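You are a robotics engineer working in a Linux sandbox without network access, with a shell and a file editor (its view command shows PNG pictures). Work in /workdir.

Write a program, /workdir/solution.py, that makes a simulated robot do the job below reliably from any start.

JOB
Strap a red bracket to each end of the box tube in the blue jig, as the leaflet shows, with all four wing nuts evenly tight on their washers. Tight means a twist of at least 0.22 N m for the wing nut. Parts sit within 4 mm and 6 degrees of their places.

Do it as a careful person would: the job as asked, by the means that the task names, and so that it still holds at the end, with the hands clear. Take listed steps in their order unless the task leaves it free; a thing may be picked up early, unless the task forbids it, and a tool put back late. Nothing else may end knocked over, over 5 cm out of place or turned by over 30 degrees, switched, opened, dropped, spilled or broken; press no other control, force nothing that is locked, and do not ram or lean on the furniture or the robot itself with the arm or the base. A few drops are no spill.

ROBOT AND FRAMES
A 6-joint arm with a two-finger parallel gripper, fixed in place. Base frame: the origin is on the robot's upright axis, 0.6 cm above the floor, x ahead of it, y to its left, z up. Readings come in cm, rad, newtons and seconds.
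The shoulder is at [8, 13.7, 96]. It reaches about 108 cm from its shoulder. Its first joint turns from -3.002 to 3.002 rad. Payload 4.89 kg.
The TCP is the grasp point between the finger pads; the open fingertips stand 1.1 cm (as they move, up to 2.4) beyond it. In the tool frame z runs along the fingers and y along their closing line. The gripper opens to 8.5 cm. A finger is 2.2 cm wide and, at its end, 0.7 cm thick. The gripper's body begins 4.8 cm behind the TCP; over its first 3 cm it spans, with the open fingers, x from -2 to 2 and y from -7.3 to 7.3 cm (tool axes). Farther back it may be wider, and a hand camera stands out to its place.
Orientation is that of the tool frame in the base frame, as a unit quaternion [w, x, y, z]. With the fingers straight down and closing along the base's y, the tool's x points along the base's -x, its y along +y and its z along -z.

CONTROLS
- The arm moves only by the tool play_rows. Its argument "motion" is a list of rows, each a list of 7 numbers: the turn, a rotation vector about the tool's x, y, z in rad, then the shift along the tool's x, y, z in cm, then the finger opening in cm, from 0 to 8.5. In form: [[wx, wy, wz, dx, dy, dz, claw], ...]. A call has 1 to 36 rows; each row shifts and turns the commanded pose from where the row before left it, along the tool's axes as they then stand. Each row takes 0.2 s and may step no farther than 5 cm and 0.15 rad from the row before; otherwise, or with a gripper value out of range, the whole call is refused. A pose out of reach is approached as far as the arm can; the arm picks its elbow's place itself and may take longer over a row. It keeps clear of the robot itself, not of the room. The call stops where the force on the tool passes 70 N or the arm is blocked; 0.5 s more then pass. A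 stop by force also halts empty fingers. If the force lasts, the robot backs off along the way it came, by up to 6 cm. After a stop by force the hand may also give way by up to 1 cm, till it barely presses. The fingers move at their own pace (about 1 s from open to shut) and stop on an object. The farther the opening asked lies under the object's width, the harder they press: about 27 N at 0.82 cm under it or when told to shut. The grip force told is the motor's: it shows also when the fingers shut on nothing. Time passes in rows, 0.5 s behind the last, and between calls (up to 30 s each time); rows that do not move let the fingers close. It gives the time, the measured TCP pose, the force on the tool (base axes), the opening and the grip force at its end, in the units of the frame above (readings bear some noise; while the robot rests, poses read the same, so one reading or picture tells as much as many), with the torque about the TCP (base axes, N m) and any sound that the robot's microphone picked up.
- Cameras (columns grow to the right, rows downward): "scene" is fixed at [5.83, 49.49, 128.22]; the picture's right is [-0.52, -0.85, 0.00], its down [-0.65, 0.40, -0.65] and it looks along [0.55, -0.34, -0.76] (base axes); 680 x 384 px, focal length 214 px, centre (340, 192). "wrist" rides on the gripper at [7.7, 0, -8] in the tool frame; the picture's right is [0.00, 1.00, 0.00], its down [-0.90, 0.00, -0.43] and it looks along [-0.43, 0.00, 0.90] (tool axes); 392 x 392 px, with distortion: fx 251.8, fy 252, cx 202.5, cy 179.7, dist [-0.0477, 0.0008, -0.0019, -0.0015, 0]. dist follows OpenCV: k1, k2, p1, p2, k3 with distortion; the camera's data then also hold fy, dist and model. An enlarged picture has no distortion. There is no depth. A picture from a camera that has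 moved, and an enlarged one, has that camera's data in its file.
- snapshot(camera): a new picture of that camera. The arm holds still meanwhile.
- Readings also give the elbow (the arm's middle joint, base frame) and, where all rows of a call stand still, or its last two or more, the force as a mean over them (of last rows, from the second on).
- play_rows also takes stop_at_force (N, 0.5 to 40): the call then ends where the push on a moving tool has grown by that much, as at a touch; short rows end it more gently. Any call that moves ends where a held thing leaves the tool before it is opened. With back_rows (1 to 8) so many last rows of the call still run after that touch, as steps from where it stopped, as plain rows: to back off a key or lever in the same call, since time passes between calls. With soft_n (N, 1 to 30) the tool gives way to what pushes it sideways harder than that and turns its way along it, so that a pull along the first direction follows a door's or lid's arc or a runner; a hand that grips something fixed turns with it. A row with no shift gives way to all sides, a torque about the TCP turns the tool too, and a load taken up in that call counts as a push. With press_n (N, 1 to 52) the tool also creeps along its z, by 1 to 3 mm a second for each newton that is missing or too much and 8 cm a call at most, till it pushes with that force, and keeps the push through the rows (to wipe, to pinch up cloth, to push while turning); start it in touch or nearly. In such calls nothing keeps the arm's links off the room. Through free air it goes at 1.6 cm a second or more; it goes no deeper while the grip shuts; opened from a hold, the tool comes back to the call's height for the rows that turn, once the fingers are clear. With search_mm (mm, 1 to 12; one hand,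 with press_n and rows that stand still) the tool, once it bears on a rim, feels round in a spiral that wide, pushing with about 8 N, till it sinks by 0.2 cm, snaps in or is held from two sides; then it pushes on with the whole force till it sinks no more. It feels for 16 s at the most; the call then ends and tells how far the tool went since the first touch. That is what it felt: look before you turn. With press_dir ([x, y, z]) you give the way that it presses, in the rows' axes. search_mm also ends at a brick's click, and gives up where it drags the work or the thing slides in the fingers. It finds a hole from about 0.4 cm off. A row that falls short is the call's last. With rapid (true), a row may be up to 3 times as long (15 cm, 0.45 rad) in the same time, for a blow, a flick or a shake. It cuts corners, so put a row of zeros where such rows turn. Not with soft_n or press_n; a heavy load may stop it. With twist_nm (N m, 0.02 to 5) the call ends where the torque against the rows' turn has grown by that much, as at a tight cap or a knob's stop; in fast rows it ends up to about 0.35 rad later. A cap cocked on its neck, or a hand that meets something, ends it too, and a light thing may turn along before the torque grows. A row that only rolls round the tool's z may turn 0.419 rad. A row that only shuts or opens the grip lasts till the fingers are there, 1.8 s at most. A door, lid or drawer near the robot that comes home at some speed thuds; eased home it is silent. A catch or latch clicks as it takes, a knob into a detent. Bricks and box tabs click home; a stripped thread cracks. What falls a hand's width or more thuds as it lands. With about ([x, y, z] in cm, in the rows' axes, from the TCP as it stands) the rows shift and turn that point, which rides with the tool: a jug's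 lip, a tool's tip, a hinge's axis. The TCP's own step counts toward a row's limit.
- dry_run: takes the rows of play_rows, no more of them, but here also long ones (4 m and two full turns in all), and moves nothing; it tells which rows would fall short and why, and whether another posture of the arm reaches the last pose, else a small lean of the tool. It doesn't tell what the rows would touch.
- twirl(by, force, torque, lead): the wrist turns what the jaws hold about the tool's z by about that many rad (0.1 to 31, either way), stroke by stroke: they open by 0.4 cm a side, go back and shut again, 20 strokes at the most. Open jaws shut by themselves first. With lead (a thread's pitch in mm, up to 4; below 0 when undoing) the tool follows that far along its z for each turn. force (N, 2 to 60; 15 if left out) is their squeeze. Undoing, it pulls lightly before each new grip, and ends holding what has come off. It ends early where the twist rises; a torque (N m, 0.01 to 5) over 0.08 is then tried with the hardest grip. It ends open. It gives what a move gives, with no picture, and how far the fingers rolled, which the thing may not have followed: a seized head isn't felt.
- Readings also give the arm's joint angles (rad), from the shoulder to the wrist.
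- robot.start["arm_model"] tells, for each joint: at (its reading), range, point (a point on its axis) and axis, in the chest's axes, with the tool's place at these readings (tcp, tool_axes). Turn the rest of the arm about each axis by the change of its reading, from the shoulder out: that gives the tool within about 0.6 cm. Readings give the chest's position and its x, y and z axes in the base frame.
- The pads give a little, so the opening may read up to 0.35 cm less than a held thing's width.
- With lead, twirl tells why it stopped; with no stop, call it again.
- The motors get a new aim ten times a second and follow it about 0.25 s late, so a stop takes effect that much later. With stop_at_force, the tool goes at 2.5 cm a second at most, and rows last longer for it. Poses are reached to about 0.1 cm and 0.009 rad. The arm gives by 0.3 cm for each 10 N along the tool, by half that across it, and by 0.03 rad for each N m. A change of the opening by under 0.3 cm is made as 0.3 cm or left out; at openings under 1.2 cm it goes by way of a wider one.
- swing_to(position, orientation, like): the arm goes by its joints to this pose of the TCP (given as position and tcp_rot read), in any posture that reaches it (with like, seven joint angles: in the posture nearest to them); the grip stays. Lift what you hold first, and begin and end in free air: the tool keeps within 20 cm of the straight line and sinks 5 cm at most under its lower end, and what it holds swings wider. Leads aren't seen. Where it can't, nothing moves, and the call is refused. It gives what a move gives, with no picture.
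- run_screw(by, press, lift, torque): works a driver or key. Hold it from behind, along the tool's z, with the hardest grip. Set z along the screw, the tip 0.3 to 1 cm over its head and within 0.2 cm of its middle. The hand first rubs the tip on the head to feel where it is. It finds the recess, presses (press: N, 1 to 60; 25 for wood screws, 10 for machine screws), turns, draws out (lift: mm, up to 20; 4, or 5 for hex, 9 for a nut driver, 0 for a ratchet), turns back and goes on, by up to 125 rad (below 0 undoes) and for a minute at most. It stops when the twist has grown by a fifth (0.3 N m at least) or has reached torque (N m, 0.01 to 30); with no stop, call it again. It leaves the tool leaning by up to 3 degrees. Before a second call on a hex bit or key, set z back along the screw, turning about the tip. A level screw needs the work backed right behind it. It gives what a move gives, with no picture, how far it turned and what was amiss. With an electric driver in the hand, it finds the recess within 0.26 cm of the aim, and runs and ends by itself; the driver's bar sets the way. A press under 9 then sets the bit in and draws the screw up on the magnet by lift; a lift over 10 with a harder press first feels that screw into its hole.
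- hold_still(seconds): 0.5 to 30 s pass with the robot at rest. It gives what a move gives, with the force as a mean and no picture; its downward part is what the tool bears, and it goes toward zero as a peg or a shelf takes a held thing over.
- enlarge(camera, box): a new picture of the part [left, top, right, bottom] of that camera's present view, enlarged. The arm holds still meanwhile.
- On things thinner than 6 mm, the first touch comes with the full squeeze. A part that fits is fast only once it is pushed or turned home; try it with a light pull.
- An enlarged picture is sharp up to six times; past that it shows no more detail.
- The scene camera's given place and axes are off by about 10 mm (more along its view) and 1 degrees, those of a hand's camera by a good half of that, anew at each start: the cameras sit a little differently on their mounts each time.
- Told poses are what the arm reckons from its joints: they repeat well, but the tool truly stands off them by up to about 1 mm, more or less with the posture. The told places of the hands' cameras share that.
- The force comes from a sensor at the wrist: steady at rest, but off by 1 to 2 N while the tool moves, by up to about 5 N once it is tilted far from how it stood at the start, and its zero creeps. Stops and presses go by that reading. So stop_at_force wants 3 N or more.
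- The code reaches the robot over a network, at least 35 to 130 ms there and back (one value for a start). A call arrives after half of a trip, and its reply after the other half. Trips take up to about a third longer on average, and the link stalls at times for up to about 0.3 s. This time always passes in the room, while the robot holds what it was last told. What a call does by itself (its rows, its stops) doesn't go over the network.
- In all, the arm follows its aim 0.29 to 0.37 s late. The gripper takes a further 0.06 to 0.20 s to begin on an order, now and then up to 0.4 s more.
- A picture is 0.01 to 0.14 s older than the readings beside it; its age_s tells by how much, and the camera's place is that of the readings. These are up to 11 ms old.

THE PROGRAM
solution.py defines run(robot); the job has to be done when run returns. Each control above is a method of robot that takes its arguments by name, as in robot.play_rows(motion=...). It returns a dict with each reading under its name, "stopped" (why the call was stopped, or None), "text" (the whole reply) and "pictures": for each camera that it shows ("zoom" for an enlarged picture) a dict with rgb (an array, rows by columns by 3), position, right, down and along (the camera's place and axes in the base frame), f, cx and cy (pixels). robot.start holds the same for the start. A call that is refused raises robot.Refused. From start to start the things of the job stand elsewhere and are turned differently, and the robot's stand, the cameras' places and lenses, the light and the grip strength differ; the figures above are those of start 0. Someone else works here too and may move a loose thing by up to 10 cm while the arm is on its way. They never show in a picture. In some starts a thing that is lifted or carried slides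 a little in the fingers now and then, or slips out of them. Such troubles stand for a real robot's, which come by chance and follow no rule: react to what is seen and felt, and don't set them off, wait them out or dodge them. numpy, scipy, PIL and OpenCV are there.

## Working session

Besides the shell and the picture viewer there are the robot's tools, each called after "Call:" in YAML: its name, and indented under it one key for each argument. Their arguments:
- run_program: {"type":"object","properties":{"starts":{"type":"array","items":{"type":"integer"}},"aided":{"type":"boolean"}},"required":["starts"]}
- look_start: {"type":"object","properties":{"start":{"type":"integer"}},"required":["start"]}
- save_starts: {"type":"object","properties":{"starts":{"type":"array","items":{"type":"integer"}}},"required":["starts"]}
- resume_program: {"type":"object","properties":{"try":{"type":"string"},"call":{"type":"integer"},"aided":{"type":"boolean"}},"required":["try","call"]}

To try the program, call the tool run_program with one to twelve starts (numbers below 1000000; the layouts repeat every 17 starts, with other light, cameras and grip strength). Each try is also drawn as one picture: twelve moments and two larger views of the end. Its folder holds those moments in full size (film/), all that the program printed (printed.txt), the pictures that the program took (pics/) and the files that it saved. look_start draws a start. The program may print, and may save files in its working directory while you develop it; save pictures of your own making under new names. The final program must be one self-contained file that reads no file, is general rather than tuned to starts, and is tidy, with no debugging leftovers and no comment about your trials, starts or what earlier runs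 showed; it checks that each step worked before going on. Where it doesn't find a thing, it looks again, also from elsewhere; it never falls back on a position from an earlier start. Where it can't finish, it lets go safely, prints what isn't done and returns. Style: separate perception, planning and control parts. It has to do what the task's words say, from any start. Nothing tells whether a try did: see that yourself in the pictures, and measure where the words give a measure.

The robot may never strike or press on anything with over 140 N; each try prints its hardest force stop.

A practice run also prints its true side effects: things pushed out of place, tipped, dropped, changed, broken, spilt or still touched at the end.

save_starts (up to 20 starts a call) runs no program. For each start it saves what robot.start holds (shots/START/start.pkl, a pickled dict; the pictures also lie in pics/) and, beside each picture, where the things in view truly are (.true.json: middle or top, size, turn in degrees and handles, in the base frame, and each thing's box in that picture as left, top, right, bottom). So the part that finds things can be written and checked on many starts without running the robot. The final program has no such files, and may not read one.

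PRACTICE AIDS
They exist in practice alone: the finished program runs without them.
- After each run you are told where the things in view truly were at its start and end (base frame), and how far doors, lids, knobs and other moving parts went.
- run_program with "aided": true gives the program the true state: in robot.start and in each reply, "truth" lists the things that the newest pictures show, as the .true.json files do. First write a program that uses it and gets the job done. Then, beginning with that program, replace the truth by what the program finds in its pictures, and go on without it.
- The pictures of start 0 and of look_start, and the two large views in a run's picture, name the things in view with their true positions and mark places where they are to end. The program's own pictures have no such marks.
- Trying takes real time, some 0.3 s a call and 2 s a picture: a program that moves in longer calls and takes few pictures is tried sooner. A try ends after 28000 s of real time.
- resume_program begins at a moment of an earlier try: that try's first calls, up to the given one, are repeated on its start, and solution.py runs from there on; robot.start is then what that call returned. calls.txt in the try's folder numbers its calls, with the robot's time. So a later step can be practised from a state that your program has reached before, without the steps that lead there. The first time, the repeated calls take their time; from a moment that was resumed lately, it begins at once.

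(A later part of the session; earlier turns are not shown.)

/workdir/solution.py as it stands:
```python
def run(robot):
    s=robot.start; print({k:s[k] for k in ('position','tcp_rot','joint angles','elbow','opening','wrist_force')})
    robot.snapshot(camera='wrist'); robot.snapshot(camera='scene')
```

```bash
cd /workdir && ls -la . src dev && wc -l src/*.py && cat mk.sh
```

```text
.:
total 52
drwxr-xr-x  9 agent agent 4096 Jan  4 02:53 .
drwxr-xr-x 22 root  root  4096 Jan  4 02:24 ..
drwxr-xr-x  2 agent agent 4096 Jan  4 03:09 dev
-rw-r--r--  1 agent agent  169 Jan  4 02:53 mk.sh
drwxr-xr-x  2 agent agent 4096 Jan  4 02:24 pics
drwxr-xr-x 30 agent agent 4096 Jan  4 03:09 runs
drwxr-xr-x 39 agent agent 4096 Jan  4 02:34 shots
-rw-r--r--  1 agent agent  197 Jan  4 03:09 solution.py
drwxr-xr-x  2 agent agent 4096 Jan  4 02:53 src
drwxr-xr-x  3 agent agent 4096 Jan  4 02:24 start0
drwxr-xr-x  2 agent agent 4096 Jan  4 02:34 v

dev:
total 4628
drwxr-xr-x 2 agent agent    4096 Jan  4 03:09 .
drwxr-xr-x 9 agent agent    4096 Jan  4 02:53 ..
-rw-r--r-- 1 agent agent    2791 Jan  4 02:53 devhooks.py
-rw-r--r-- 1 agent agent    4211 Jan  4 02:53 lib.py
-rw-r--r-- 1 agent agent 4643182 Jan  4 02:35 log3.pkl
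-rw-r--r-- 1 agent agent    2308 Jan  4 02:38 m_cal.py
-rw-r--r-- 1 agent agent    1389 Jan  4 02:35 m_jig.py
-rw-r--r-- 1 agent agent    3473 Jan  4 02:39 m_parts.py
-rw-r--r-- 1 agent agent    1013 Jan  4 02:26 mont.py
-rw-r--r-- 1 agent agent     541 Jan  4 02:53 show.py
-rw-r--r-- 1 agent agent     807 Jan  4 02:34 showlog.py
-rw-r--r-- 1 agent agent    1027 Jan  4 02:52 t_plan.py
-rw-r--r-- 1 agent agent     345 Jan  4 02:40 t_scene.py
-rw-r--r-- 1 agent agent     602 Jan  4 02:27 tile.py
-rw-r--r-- 1 agent agent    1243 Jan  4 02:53 truthw.py
-rw-r--r-- 1 agent agent    2518 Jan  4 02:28 x1.py
-rw-r--r-- 1 agent agent    1716 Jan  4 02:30 x2.py
-rw-r--r-- 1 agent agent    1538 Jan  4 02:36 x3.py
-rw-r--r-- 1 agent agent    1855 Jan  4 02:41 x4.py
-rw-r--r-- 1 agent agent    2482 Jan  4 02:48 x5.py
-rw-r--r-- 1 agent agent    2887 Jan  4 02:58 x6.py
-rw-r--r-- 1 agent agent     197 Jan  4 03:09 x7.py
-rw-r--r-- 1 agent agent    1947 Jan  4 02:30 xbase.py

src:
total 96
drwxr-xr-x 2 agent agent  4096 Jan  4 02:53 .
drwxr-xr-x 9 agent agent  4096 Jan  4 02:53 ..
-rw-r--r-- 1 agent agent  2179 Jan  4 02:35 a_geom.py
-rw-r--r-- 1 agent agent  7570 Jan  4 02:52 b_shape.py
-rw-r--r-- 1 agent agent 10501 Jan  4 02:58 c_parts.py
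-rw-r--r-- 1 agent agent  8562 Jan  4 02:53 d_fit.py
-rw-r--r-- 1 agent agent  3979 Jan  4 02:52 e1_detect.py
-rw-r--r-- 1 agent agent  3871 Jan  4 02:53 e2_jig.py
-rw-r--r-- 1 agent agent  4864 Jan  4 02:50 f_kin.py
-rw-r--r-- 1 agent agent  3607 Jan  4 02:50 g1_route.py
-rw-r--r-- 1 agent agent  8070 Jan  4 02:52 g2_grasp.py
-rw-r--r-- 1 agent agent  5284 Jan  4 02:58 h_arm.py
-rw-r--r-- 1 agent agent  4946 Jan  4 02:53 i1_scout.py
-rw-r--r-- 1 agent agent  5156 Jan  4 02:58 i2_handle.py
   95 src/a_geom.py
  154 src/b_shape.py
  211 src/c_parts.py
  169 src/d_fit.py
   64 src/e1_detect.py
   78 src/e2_jig.py
   95 src/f_kin.py
   73 src/g1_route.py
  143 src/g2_grasp.py
  119 src/h_arm.py
   90 src/i1_scout.py
   93 src/i2_handle.py
 1384 total
cat /workdir/src/*.py /workdir/dev/devhooks.py /workdir/dev/truthw.py "$@" > /workdir/solution.py; python -c "import ast;ast.parse(open('/workdir/solution.py').read())"
```

```bash
cd /workdir && cat src/a_geom.py src/b_shape.py src/c_parts.py
```

```text
import itertools
import math

import cv2
import numpy as np
from scipy import ndimage, optimize
from scipy.spatial import ConvexHull
from scipy.spatial.transform import Rotation

# ======================================================================
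# Geometry (cm, rad; a pose is a 4 x 4 matrix)
# ======================================================================

EX, EY, EZ = np.eye(3)
rad = math.radians


def unit(v):
    v = np.asarray(v, float)
    return v / (np.linalg.norm(v, axis=-1, keepdims=True) + 1e-12)


def norm(v):
    return float(np.linalg.norm(v))


def wrap(a, period=2 * math.pi):
    return (a + period / 2) % period - period / 2


def rot(vec):
    return cv2.Rodrigues(np.asarray(vec, float))[0]


def rotvec(R):
    return Rotation.from_matrix(R).as_rotvec()


def pose(R=None, p=(0, 0, 0)):
    T = np.eye(4)
    if R is not None:
        T[:3, :3] = R
    T[:3, 3] = p
    return T


def inv(T):
    return pose(T[:3, :3].T, -T[:3, :3].T @ T[:3, 3])


def apply(T, pts):
    return np.asarray(pts, float) @ T[:3, :3].T + T[:3, 3]


def shifted(T, d):
    """T moved by d, given in the axes of its parent frame."""
    return pose(T[:3, :3], T[:3, 3] + np.asarray(d, float))


def turned(T, vec, centre=None):
    """T turned by a rotation vector of its parent frame about a point (its own origin if none)."""
    centre = T[:3, 3] if centre is None else np.asarray(centre, float)
    R = rot(vec)
    return pose(R @ T[:3, :3], centre + R @ (T[:3, 3] - centre))


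def frame_zx(z, x):
    """The rotation with this z axis and its x axis nearest to x."""
    z = unit(z)
    y = unit(np.cross(z, x))
    return np.column_stack([np.cross(y, z), y, z])


def heading(a):
    return np.array([math.cos(a), math.sin(a), 0.0])


def azimuth(v):
    return math.atan2(v[1], v[0])


def angle_between(a, b):
    return math.acos(float(np.clip(unit(a) @ unit(b), -1, 1)))


def gap(A, B):
    """Distance and angle between two poses."""
    return norm(A[:3, 3] - B[:3, 3]), norm(rotvec(A[:3, :3].T @ B[:3, :3]))


def blend(A, B, s):
    R = A[:3, :3] @ rot(s * rotvec(A[:3, :3].T @ B[:3, :3]))
    return pose(R, (1 - s) * A[:3, 3] + s * B[:3, 3])


def block(xs, ys, zs):
    """Corners of a box with these ranges."""
    return np.array(list(itertools.product(xs, ys, zs)), float)


def lathe(profile, at=(0, 0), sides=32, phase=0.0):
    """Corners of an upright round or many-sided body with a profile of (radius, z)."""
    a = phase + np.arange(sides) * 2 * math.pi / sides
    return np.array([[at[0] + r * math.cos(t), at[1] + r * math.sin(t), z] for r, z in profile for t in a])


def mirrored(corners, axes):
    """A piece and its mirror images across the named axes."""
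    signs = [(1, -1) if name in axes else (1,) for name in "xyz"]
    return [corners * s for s in itertools.product(*signs)]


class Boxes:
    """A set of oriented boxes: middles, axes (as columns) and half sizes."""

    def __init__(self, middle, axes, half):
        self.middle, self.axes, self.half = middle, axes, half

    @staticmethod
    def around(pieces):
        low = np.array([p.min(0) for p in pieces]).reshape(-1, 3)
        high = np.array([p.max(0) for p in pieces]).reshape(-1, 3)
        return Boxes((low + high) / 2, np.tile(np.eye(3), (len(low), 1, 1)), (high - low) / 2)

    @staticmethod
    def join(sets):
        sets = [Boxes.around([]), *sets]
        return Boxes(*(np.concatenate([getattr(s, k) for s in sets]) for k in ("middle", "axes", "half")))

    def __getitem__(self, index):
        return Boxes(self.middle[index], self.axes[index], self.half[index])

    def at(self, T):
        return Boxes(apply(T, self.middle), T[:3, :3] @ self.axes, self.half)

    def grown(self, by):
        return Boxes(self.middle, self.axes, self.half + by)

    def extent(self):
        return np.einsum("nij,nj->ni", np.abs(self.axes), self.half)

    def lowest(self):
        return float((self.middle - self.extent())[:, 2].min())

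    def distance(self, points):
        """From each point to the nearest box."""
        local = np.einsum("pni,nij->pnj", np.reshape(points, (-1, 1, 3)) - self.middle, self.axes)
        return np.linalg.norm(np.maximum(np.abs(local) - self.half, 0), axis=2).min(1, initial=1e3)

    def gaps(self, other, most=2.0):
        """Each box's least gap to another set by separating axes: negative for an overlap, capped at most."""
        apart = np.abs(self.middle[:, None] - other.middle) - self.extent()[:, None] - other.extent()
        i, j = np.nonzero((apart < most).all(2))
        A, B = self.axes[i], other.axes[j]
        a, b = A.transpose(0, 2, 1), B.transpose(0, 2, 1)
        across = np.cross(a[:, :, None], b[:, None]).reshape(-1, 9, 3) + 1e-7 * a[:, :1]
        lines = unit(np.concatenate([a, b, across], 1) * 1e3)
        gaps = (np.abs(lines @ (other.middle[j] - self.middle[i])[:, :, None])
                - np.abs(lines @ A) @ self.half[i][:, :, None] - np.abs(lines @ B) @ other.half[j][:, :, None])
        least = np.full(len(self.middle), float(most))
        np.minimum.at(least, i, gaps[..., 0].max(1))
        return least

    def clearance(self, other, most=2.0):
        return float(self.gaps(other, most).min())

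    def entry(self, eye, points):
        """Where each ray from eye to a point first enters a box, as a share of its length (inf if never)."""
        start = np.einsum("ni,nij->nj", eye - self.middle, self.axes)
        way = ((points - eye) @ self.axes).transpose(1, 0, 2) + 1e-9
        a, b = (-self.half - start) / way, (self.half - start) / way
        near, far = np.minimum(a, b).max(2), np.maximum(a, b).min(2)
        return np.where((near < far) & (near > 0), near, np.inf).min(1, initial=np.inf)


class Shape:
    """A rigid thing made of convex pieces, with points along its edges for matching to pictures.

    rings are the rims of holes: (middle, normal, radius). step is the spacing of the edge points.
    """

    def __init__(self, pieces, step, rings=(), boxes=None):
        self.corners, self.step = np.concatenate(pieces), step
        self.boxes = Boxes.around(pieces) if boxes is None else boxes
        self.middle = (self.corners.min(0) + self.corners.max(0)) / 2
        self.radius = float(np.linalg.norm(self.corners - self.middle, axis=1).max())
        faces, rows = [], []
        for piece in pieces:
            hull = ConvexHull(piece)
            faces.append(np.unique(hull.equations.round(6), axis=0))
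            rows += self._edge_points(hull, step)
        for middle, normal, radius in rings:
            R = frame_zx(normal, (1, 0.1, 0.01))
            for a in np.linspace(0, 2 * math.pi, max(10, int(2 * math.pi * radius / step)), endpoint=False):
                rows.append((middle + radius * R @ heading(a), R @ heading(a + math.pi / 2), normal, normal, (1, 1, 0)))
        self.faces = np.concatenate(faces)
        self.first_face = np.cumsum([0] + [len(f) for f in faces[:-1]])
        rows = np.array(rows, float)
        p, n1, n2 = rows[:, 0], rows[:, 2], rows[:, 3]
        seam = (self._inside(p + 0.02 * (n2 - n1)) | self._inside(p + 0.02 * (n1 - n2)))
        seam &= ~self._inside(p + 0.02 * (n1 + n2)) & (np.abs((n1 * n2).sum(1)) < 0.01)
        rows = rows[~seam & ~self._inside(p)]
        self.points, self.tangents, self.side1, self.side2 = (rows[:, k] for k in range(4))
        self.sharp, self.weight = rows[:, 4, 0] > 0, rows[:, 4, 1]

    @staticmethod
    def _edge_points(hull, step):
        rows = []
        for i, j in ((i, j) for i, near in enumerate(hull.neighbors) for j in near if j > i):
            n1, n2 = hull.equations[i, :3], hull.equations[j, :3]
            if n1 @ n2 < 0.9999:
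                a, b = hull.points[np.intersect1d(hull.simplices[i], hull.simplices[j])]
                n = max(1, round(norm(b - a) / step))
                kind = (n1 @ n2 < 0.8, min(1.0, norm(b - a) / step), 0)
                rows += [(a + (k + 0.5) / n * (b - a), unit(b - a), n1, n2, kind) for k in range(n)]
        return rows

    def _inside(self, points):
        depth = points @ self.faces[:, :3].T + self.faces[:, 3]
        return (np.maximum.reduceat(depth, self.first_face, axis=1) < -0.005).any(1)

    def hides(self, eye, points):
        """Which points the thing hides from the eye; both are in its own frame."""
        depth = points @ self.faces[:, :3].T + self.faces[:, 3] + 0.01
        rate = (eye - points) @ self.faces[:, :3].T + 1e-12
        t = -depth / rate
        enter = np.maximum.reduceat(np.where(rate < 0, t, 0), self.first_face, axis=1)
        leave = np.minimum.reduceat(np.where(rate > 0, t, 1), self.first_face, axis=1)
        return (np.maximum(enter, 0) < np.minimum(leave, 1)).any(1)

    def edges_seen(self, eye):
        """The edge points that show from an eye in the thing's frame, and their weights (outlines count most)."""
        look = eye - self.points
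        front1, front2 = (look * self.side1).sum(1) > 0, (look * self.side2).sum(1) > 0
        index = np.nonzero((front1 != front2) | (self.sharp & front1))[0]
        index = index[~self.hides(eye, self.points[index])]
        crease = (front1 & front2)[index] & ((self.side1[index] * self.side2[index]).sum(1) < 0.99)
        return index, self.weight[index] * np.where(crease, 0.5, 1.0)

    def is_outline(self, eye, index):
        look = eye - self.points[index]
        return (look * self.side1[index]).sum(1) * (look * self.side2[index]).sum(1) < 0

    def resting(self, R, xy, floor):
        """The pose with this rotation whose middle is over xy and whose lowest corner is on the floor."""
        middle = R @ self.middle
        return pose(R, (xy[0] - middle[0], xy[1] - middle[1], floor - (self.corners @ R[2]).min()))


# ======================================================================
# The things of the job
# ======================================================================

PLATE = 0.8             # thickness of the jig's plate; the jig's frame lies on its top, y away from the robot
POCKET_X = 9.3          # the straps' places along the jig
BOLT_X = 4.1            # the bolts' places along a strap, and the holes' along a bracket
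BAR = 0.25              # thickness of a strap's bar
BOLT_TOP = 7.35
TUBE_HEIGHT = 6.0
SHEET = 0.3             # thickness of a bracket
WASHER_HEIGHT = 0.2
SLAB = 1.2              # thickness of the boards that hold the washers and the brackets
PEGS = [(x, y) for x in (-3, 3) for y in (2.5, 7.5)]
PEG_SHOULDER = 2.2
BATTENS = (-2.95, 4.55)
BATTEN_TOP = 5.4


def jig_shape():
    def stop(face, back, span, height, order):
        profile = ((face, 0), (back, 0), (back, height), ((face + back) / 2, height), (face, height - 0.4))
        return np.array([[a, b, z] for b in span for a, z in profile])[:, order]

    across, along = [0, 1, 2], [1, 0, 2]
    return Shape([block((-13.48, 13.48), (-6.79, 6.79), (-PLATE, 0)),
                  *mirrored(stop(POCKET_X + 0.77, POCKET_X + 1.37, (3.2, 5.2), 1.135, across), "xy"),
                  *mirrored(stop(POCKET_X - 0.77, POCKET_X - 1.37, (3.2, 5.2), 1.135, across), "xy"),
                  *mirrored(stop(4.87, 5.47, (POCKET_X - 0.77, POCKET_X + 0.77), 1.135, along), "xy"),
                  *mirrored(stop(2.06, 2.66, (3.8, 6.2), 2.435, along), "xy"),
                  *mirrored(stop(11.06, 11.66, (-1.5, 1.5), 1.635, across), "x"),
                  *mirrored(lathe([(0.63, 0), (0.63, 0.45), (0.55, 0.54)], (4.5, 5.2), 6, math.pi / 2), "xy")], 0.5)


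def strap_shape():
    """Its frame is under the middle of the bar, with z along the bolts."""
    bolt = lathe([(0.385, 0.75), (0.385, BOLT_TOP - 0.07), (0.31, BOLT_TOP)], (BOLT_X, 0), 20)
    head = lathe([(0.7, BAR), (0.7, 0.75)], (BOLT_X, 0), 6)
    return Shape([block((-4.7, 4.7), (-0.6, 0.6), (0, BAR)), *mirrored(head, "x"), *mirrored(bolt, "x")], 0.22)


def tube_shape():
    corner = [(11, 1.7 + 0.3 * math.cos(a), TUBE_HEIGHT / 2 - 0.3 + 0.3 * math.sin(a)) for a in np.radians([0, 30, 60, 90])]
    return Shape([np.concatenate(mirrored(np.array(corner), "xyz"))], 0.4)


def bracket_shape():
    """Its frame is on top, midway between the bolt holes; the hanging flange is at +y."""
    holes = [(middle, normal, 0.475) for s in (1, -1) for middle, normal in (
        ((s * BOLT_X, 0, 0), EZ), ((s * BOLT_X, 0, -SHEET), -EZ),
        ((s * 6.13, 2.15, -2.15), EY), ((s * 6.13, 2.15 - SHEET, -2.15), -EY))]
    return Shape([block((-7.8, 7.8), (-1.65, 2.15), (-SHEET, 0)),
                  block((-7.8, 7.8), (2.15 - SHEET, 2.15), (-3.8, -SHEET))], 0.22, holes)


def washer_shape():
    return Shape([lathe([(1.2, -WASHER_HEIGHT / 2), (1.2, WASHER_HEIGHT / 2)], sides=40)], 0.15,
                 [((0, 0, s * WASHER_HEIGHT / 2), s * EZ, 0.435) for s in (1, -1)])


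def nut_shape():
    """Its frame is under the hub, with the wings along x."""
    outline = [(0.75, 0.2), (1.3, 0.39), (1.9, 1.21), (1.85, 1.8), (1.62, 2.03), (1.14, 1.97), (0.72, 0.97)]
    wing = np.array([[x, y, z] for x, z in outline for y in (-0.16, 0.16)])
    return Shape([lathe([(0.845, 0), (0.845, 0.98)]), *mirrored(wing, "x")], 0.13,
                 [((0, 0, 0), -EZ, 0.5), ((0, 0, 0.98), EZ, 0.5)])


def peg_board_shape():
    slab = block((-6, 6), (-10.5, 10.5), (0, SLAB))
    pegs = [lathe([(r, SLAB), (r, top)], at) for at in PEGS for r, top in ((0.7, PEG_SHOULDER), (0.3, 2.6))]
    return Shape([slab], 0.4, boxes=Boxes.around([slab, *pegs]))


def batten_board_shape():
    slab = block((-6.5, 6.5), (-8.5, 8.5), (0, SLAB))
    battens = [block((x - 1.1, x + 1.1), (-7.2, 7.2), (SLAB, BATTEN_TOP)) for x in BATTENS]
    return Shape([slab], 0.4, boxes=Boxes.around([slab, *battens]))


def leaflet_shape():
    """A leaning sheet on a stand; its frame is on the bench, under the middle of its lower edge."""
    lean, sheet = pose(rot(EX * -0.39)), block((-21, 21), (0, 0.2), (0, 31.8))
    return Shape([apply(lean, sheet)], 0.6, boxes=Boxes.join([
        Boxes.around([sheet]).grown(0.5).at(lean), Boxes.around([block((-21.5, 21.5), (5, 12.5), (0, 12))])]))


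JIG = jig_shape()

# What is fixed together with the jig, in its frame: the bench, its two walls, the rack of bars and the next workplace.
BENCH = np.array([[-58.0, -20.0], [34.0, 34.0]])
FIXTURES = Boxes.around([
    block((-58, 150), (-20, 34), (-6, -PLATE)),
    block((-70, -57.5), (-90, 34), (-70, 150)), block((-58, 150), (33.5, 45), (-70, 150)),
    block((34, 43), (-12.6, 17.9), (-PLATE, 0.7)),
    block((37, 40), (-11.5, 5), (0, 3.8)), block((37.5, 39.5), (-11, 4.5), (0, 19.4)),
    block((36, 41), (6, 17.5), (0, 3.8)), block((36.4, 40.6), (6.5, 17), (0, 17.7)),
    block((45, 150), (-12, 34), (0, 7)), block((54, 150), (18, 34), (0, 30))])


class Kind:
    """A sort of thing: its shape, the turns that leave it looking the same, and how it lies and is pinched.

    rests are (rotation, cost of using it as a halt on the way, or None).
    A pinch is (middle, closing line, width, places on the pad, cost, firm enough for fitting the part).
    """

    def __init__(self, name, shape, cell, twins=(), rests=((np.eye(3), 0),), pinches=()):
        self.name, self.shape, self.cell, self.rests, self.pinches = name, shape, cell, rests, pinches
        self.twins = [pose(rot(turn)) for turn in ((0, 0, 0), *twins)]

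    def lying(self, rests=None):
        """Its rests at all headings, as finely as a search needs them."""
        count = 1 if len(self.twins) > 8 else int(math.pi * self.shape.radius / self.cell)
        rests = [R for R, _ in self.rests] if rests is None else rests
        rests = [R for k, R in enumerate(rests)
                 if all(R[2] @ twin[:3, :3] @ other[2] < 0.999 for twin in self.twins for other in rests[:k])]
        return [rot(EZ * 2 * math.pi * k / count) @ R for R in rests for k in range(count)]

    def miss(self, A, B):
        """Distance and angle between two poses of such a thing."""
        shift = norm(apply(A, self.shape.middle) - apply(B, self.shape.middle))
        if len(self.twins) > 8:
            return shift, abs(wrap(angle_between(A[:3, 2], B[:3, 2]), math.pi))
        return shift, min(gap(A @ twin, B)[1] for twin in self.twins)


def pad_places(*places):
    """Places on a pad as (sideways, depth behind the fingertip), with their mirror images."""
    return sorted({(side * x, depth) for x, depth in places for side in (1, -1)})


HALF_TURN = EZ * math.pi
ON_BOLT = pad_places((0, 0.4), (0, 1.0), (0.6, 0.3), (0.75, 0.3))
ON_WING = pad_places((0, 0.25), (0, 0.5), (0, 1.0), (0.6, 0.14), (0.85, 0.14), (0.7, 0.3), (0.6, 0.6))
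ON_RIM = pad_places((0, 0.06), (0, 0.25), (0, 0.35))

STRAP = Kind("strap", strap_shape(), 0.3, [HALF_TURN],
             [(rot(EX * rad(92)), 0), (rot(EX * rad(-92)), 0), (np.eye(3), 1.5)],
             [((s * BOLT_X, 0, z), EX, 0.78, ON_BOLT, 0.1 * abs(z - 4), True) for s in (1, -1) for z in (2.8, 4.4, 6.0)]
             + [((s * BOLT_X, 0, 6.0), EY, 0.78, [(0, 1.0)], 0.3, True) for s in (1, -1)]
             + [((0, 0, BAR / 2), EZ, BAR, [(0, 0.45)], 0.0, False)])
TUBE = Kind("tube", tube_shape(), 0.5, np.eye(3) * math.pi,
            [(rot(EX * k * math.pi / 2), 0) for k in range(4)],
            [((0, 0, z), EY, 4.0, [(0, 1.5)], 0.1 * (z == 0), True) for z in (-1.2, 0, 1.2)]
            + [((0, y, 0), EZ, 6.0, [(0, 1.2)], 0.3, False) for y in (-0.6, 0.6)])
BRACKET = Kind("bracket", bracket_shape(), 0.4, [],
               [(rot(EX * math.pi), 0), (rot(EX * -math.pi / 2), 0), (rot(EX * math.pi / 4), None)],
               [((s * 3.5, 0.25, -0.15), EY, 3.8, [(0, 1.4)], 0, True) for s in (1, -1)])
WASHER = Kind("washer", washer_shape(), 0.15,
              [rotvec(rot(EZ * k * math.pi / 6) @ rot(EX * flip)) for k in range(12) for flip in (0, math.pi)][1:],
              pinches=[((0, 0, 0), heading(k * math.pi / 6), 2.4, ON_RIM, 0, True) for k in range(6)])
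NUT = Kind("wing nut", nut_shape(), 0.2, [HALF_TURN],
           [(np.eye(3), 0), (rot(EX * rad(123)), 0), (rot(EX * rad(-123)), 0), (rot(EX * math.pi), None)]
           + [(rot(EY * roll) @ rot(EX * side * math.pi / 2), 0.3) for roll in (0.33, -0.33) for side in (1, -1)],
           [((0, 0, 1.35), EX, 3.8, ON_WING, 0, True)]
           + [((0, 0, 1.35), heading(skew), 3.7, ON_WING, 0.2, False) for skew in (0.33, -0.33)]
           + [((0, 0, 0.5), EY, 1.69, pad_places((0, 0.3), (0.5, 0.3)), 0.3, False),
              ((0, 0, 1.0), EZ, 2.0, pad_places((0, 0.7)), 1.0, False)])
PEG_BOARD = Kind("peg board", peg_board_shape(), 0.5)
BATTEN_BOARD = Kind("batten board", batten_board_shape(), 0.5)
LEAFLET = Kind("leaflet", leaflet_shape(), 0.5)


class Thing:
    def __init__(self, kind, T):
        self.kind, self.shape, self.pose = kind, kind.shape, T
        self.fitted = False

    @property
    def middle(self):
        return apply(self.pose, self.shape.middle)

    @property
    def boxes(self):
        return self.shape.boxes.at(self.pose)


class World:
    """What is known of the workplace."""

    def __init__(self, jig):
        self.jig, self.things = jig, []

    @property
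    def bench(self):
        return self.jig[2, 3] - PLATE

    def all(self, kind):
        return [thing for thing in self.things if thing.kind is kind]

    def obstacles(self, *but):
        """All solid things as boxes; the bench comes first."""
        return Boxes.join([FIXTURES.at(self.jig), JIG.boxes.at(self.jig)]
                          + [thing.boxes for thing in self.things if thing not in but])

    def drawn(self, *but):
        """The shapes whose edges are expected in pictures, with their poses."""
        return [(JIG, self.jig)] + [(thing.shape, thing.pose) for thing in self.things if thing not in but]

    def on_bench(self, points, border=0.0):
        local = apply(inv(self.jig), points)[..., :2]
        return ((local > BENCH[0] + border) & (local < BENCH[1] - border)).all(-1)

    def floor(self, point):
        """The height of the bench, plate or board under a point."""
        slabs = [JIG.boxes[:1].at(self.jig)] + [t.boxes[:1] for t in self.all(PEG_BOARD) + self.all(BATTEN_BOARD)]
        probe = (point[0], point[1], self.bench + 0.4)
        return self.bench + max([2 * slab.half[0, 2] for slab in slabs if slab.distance(probe)[0] == 0], default=0.0)
```

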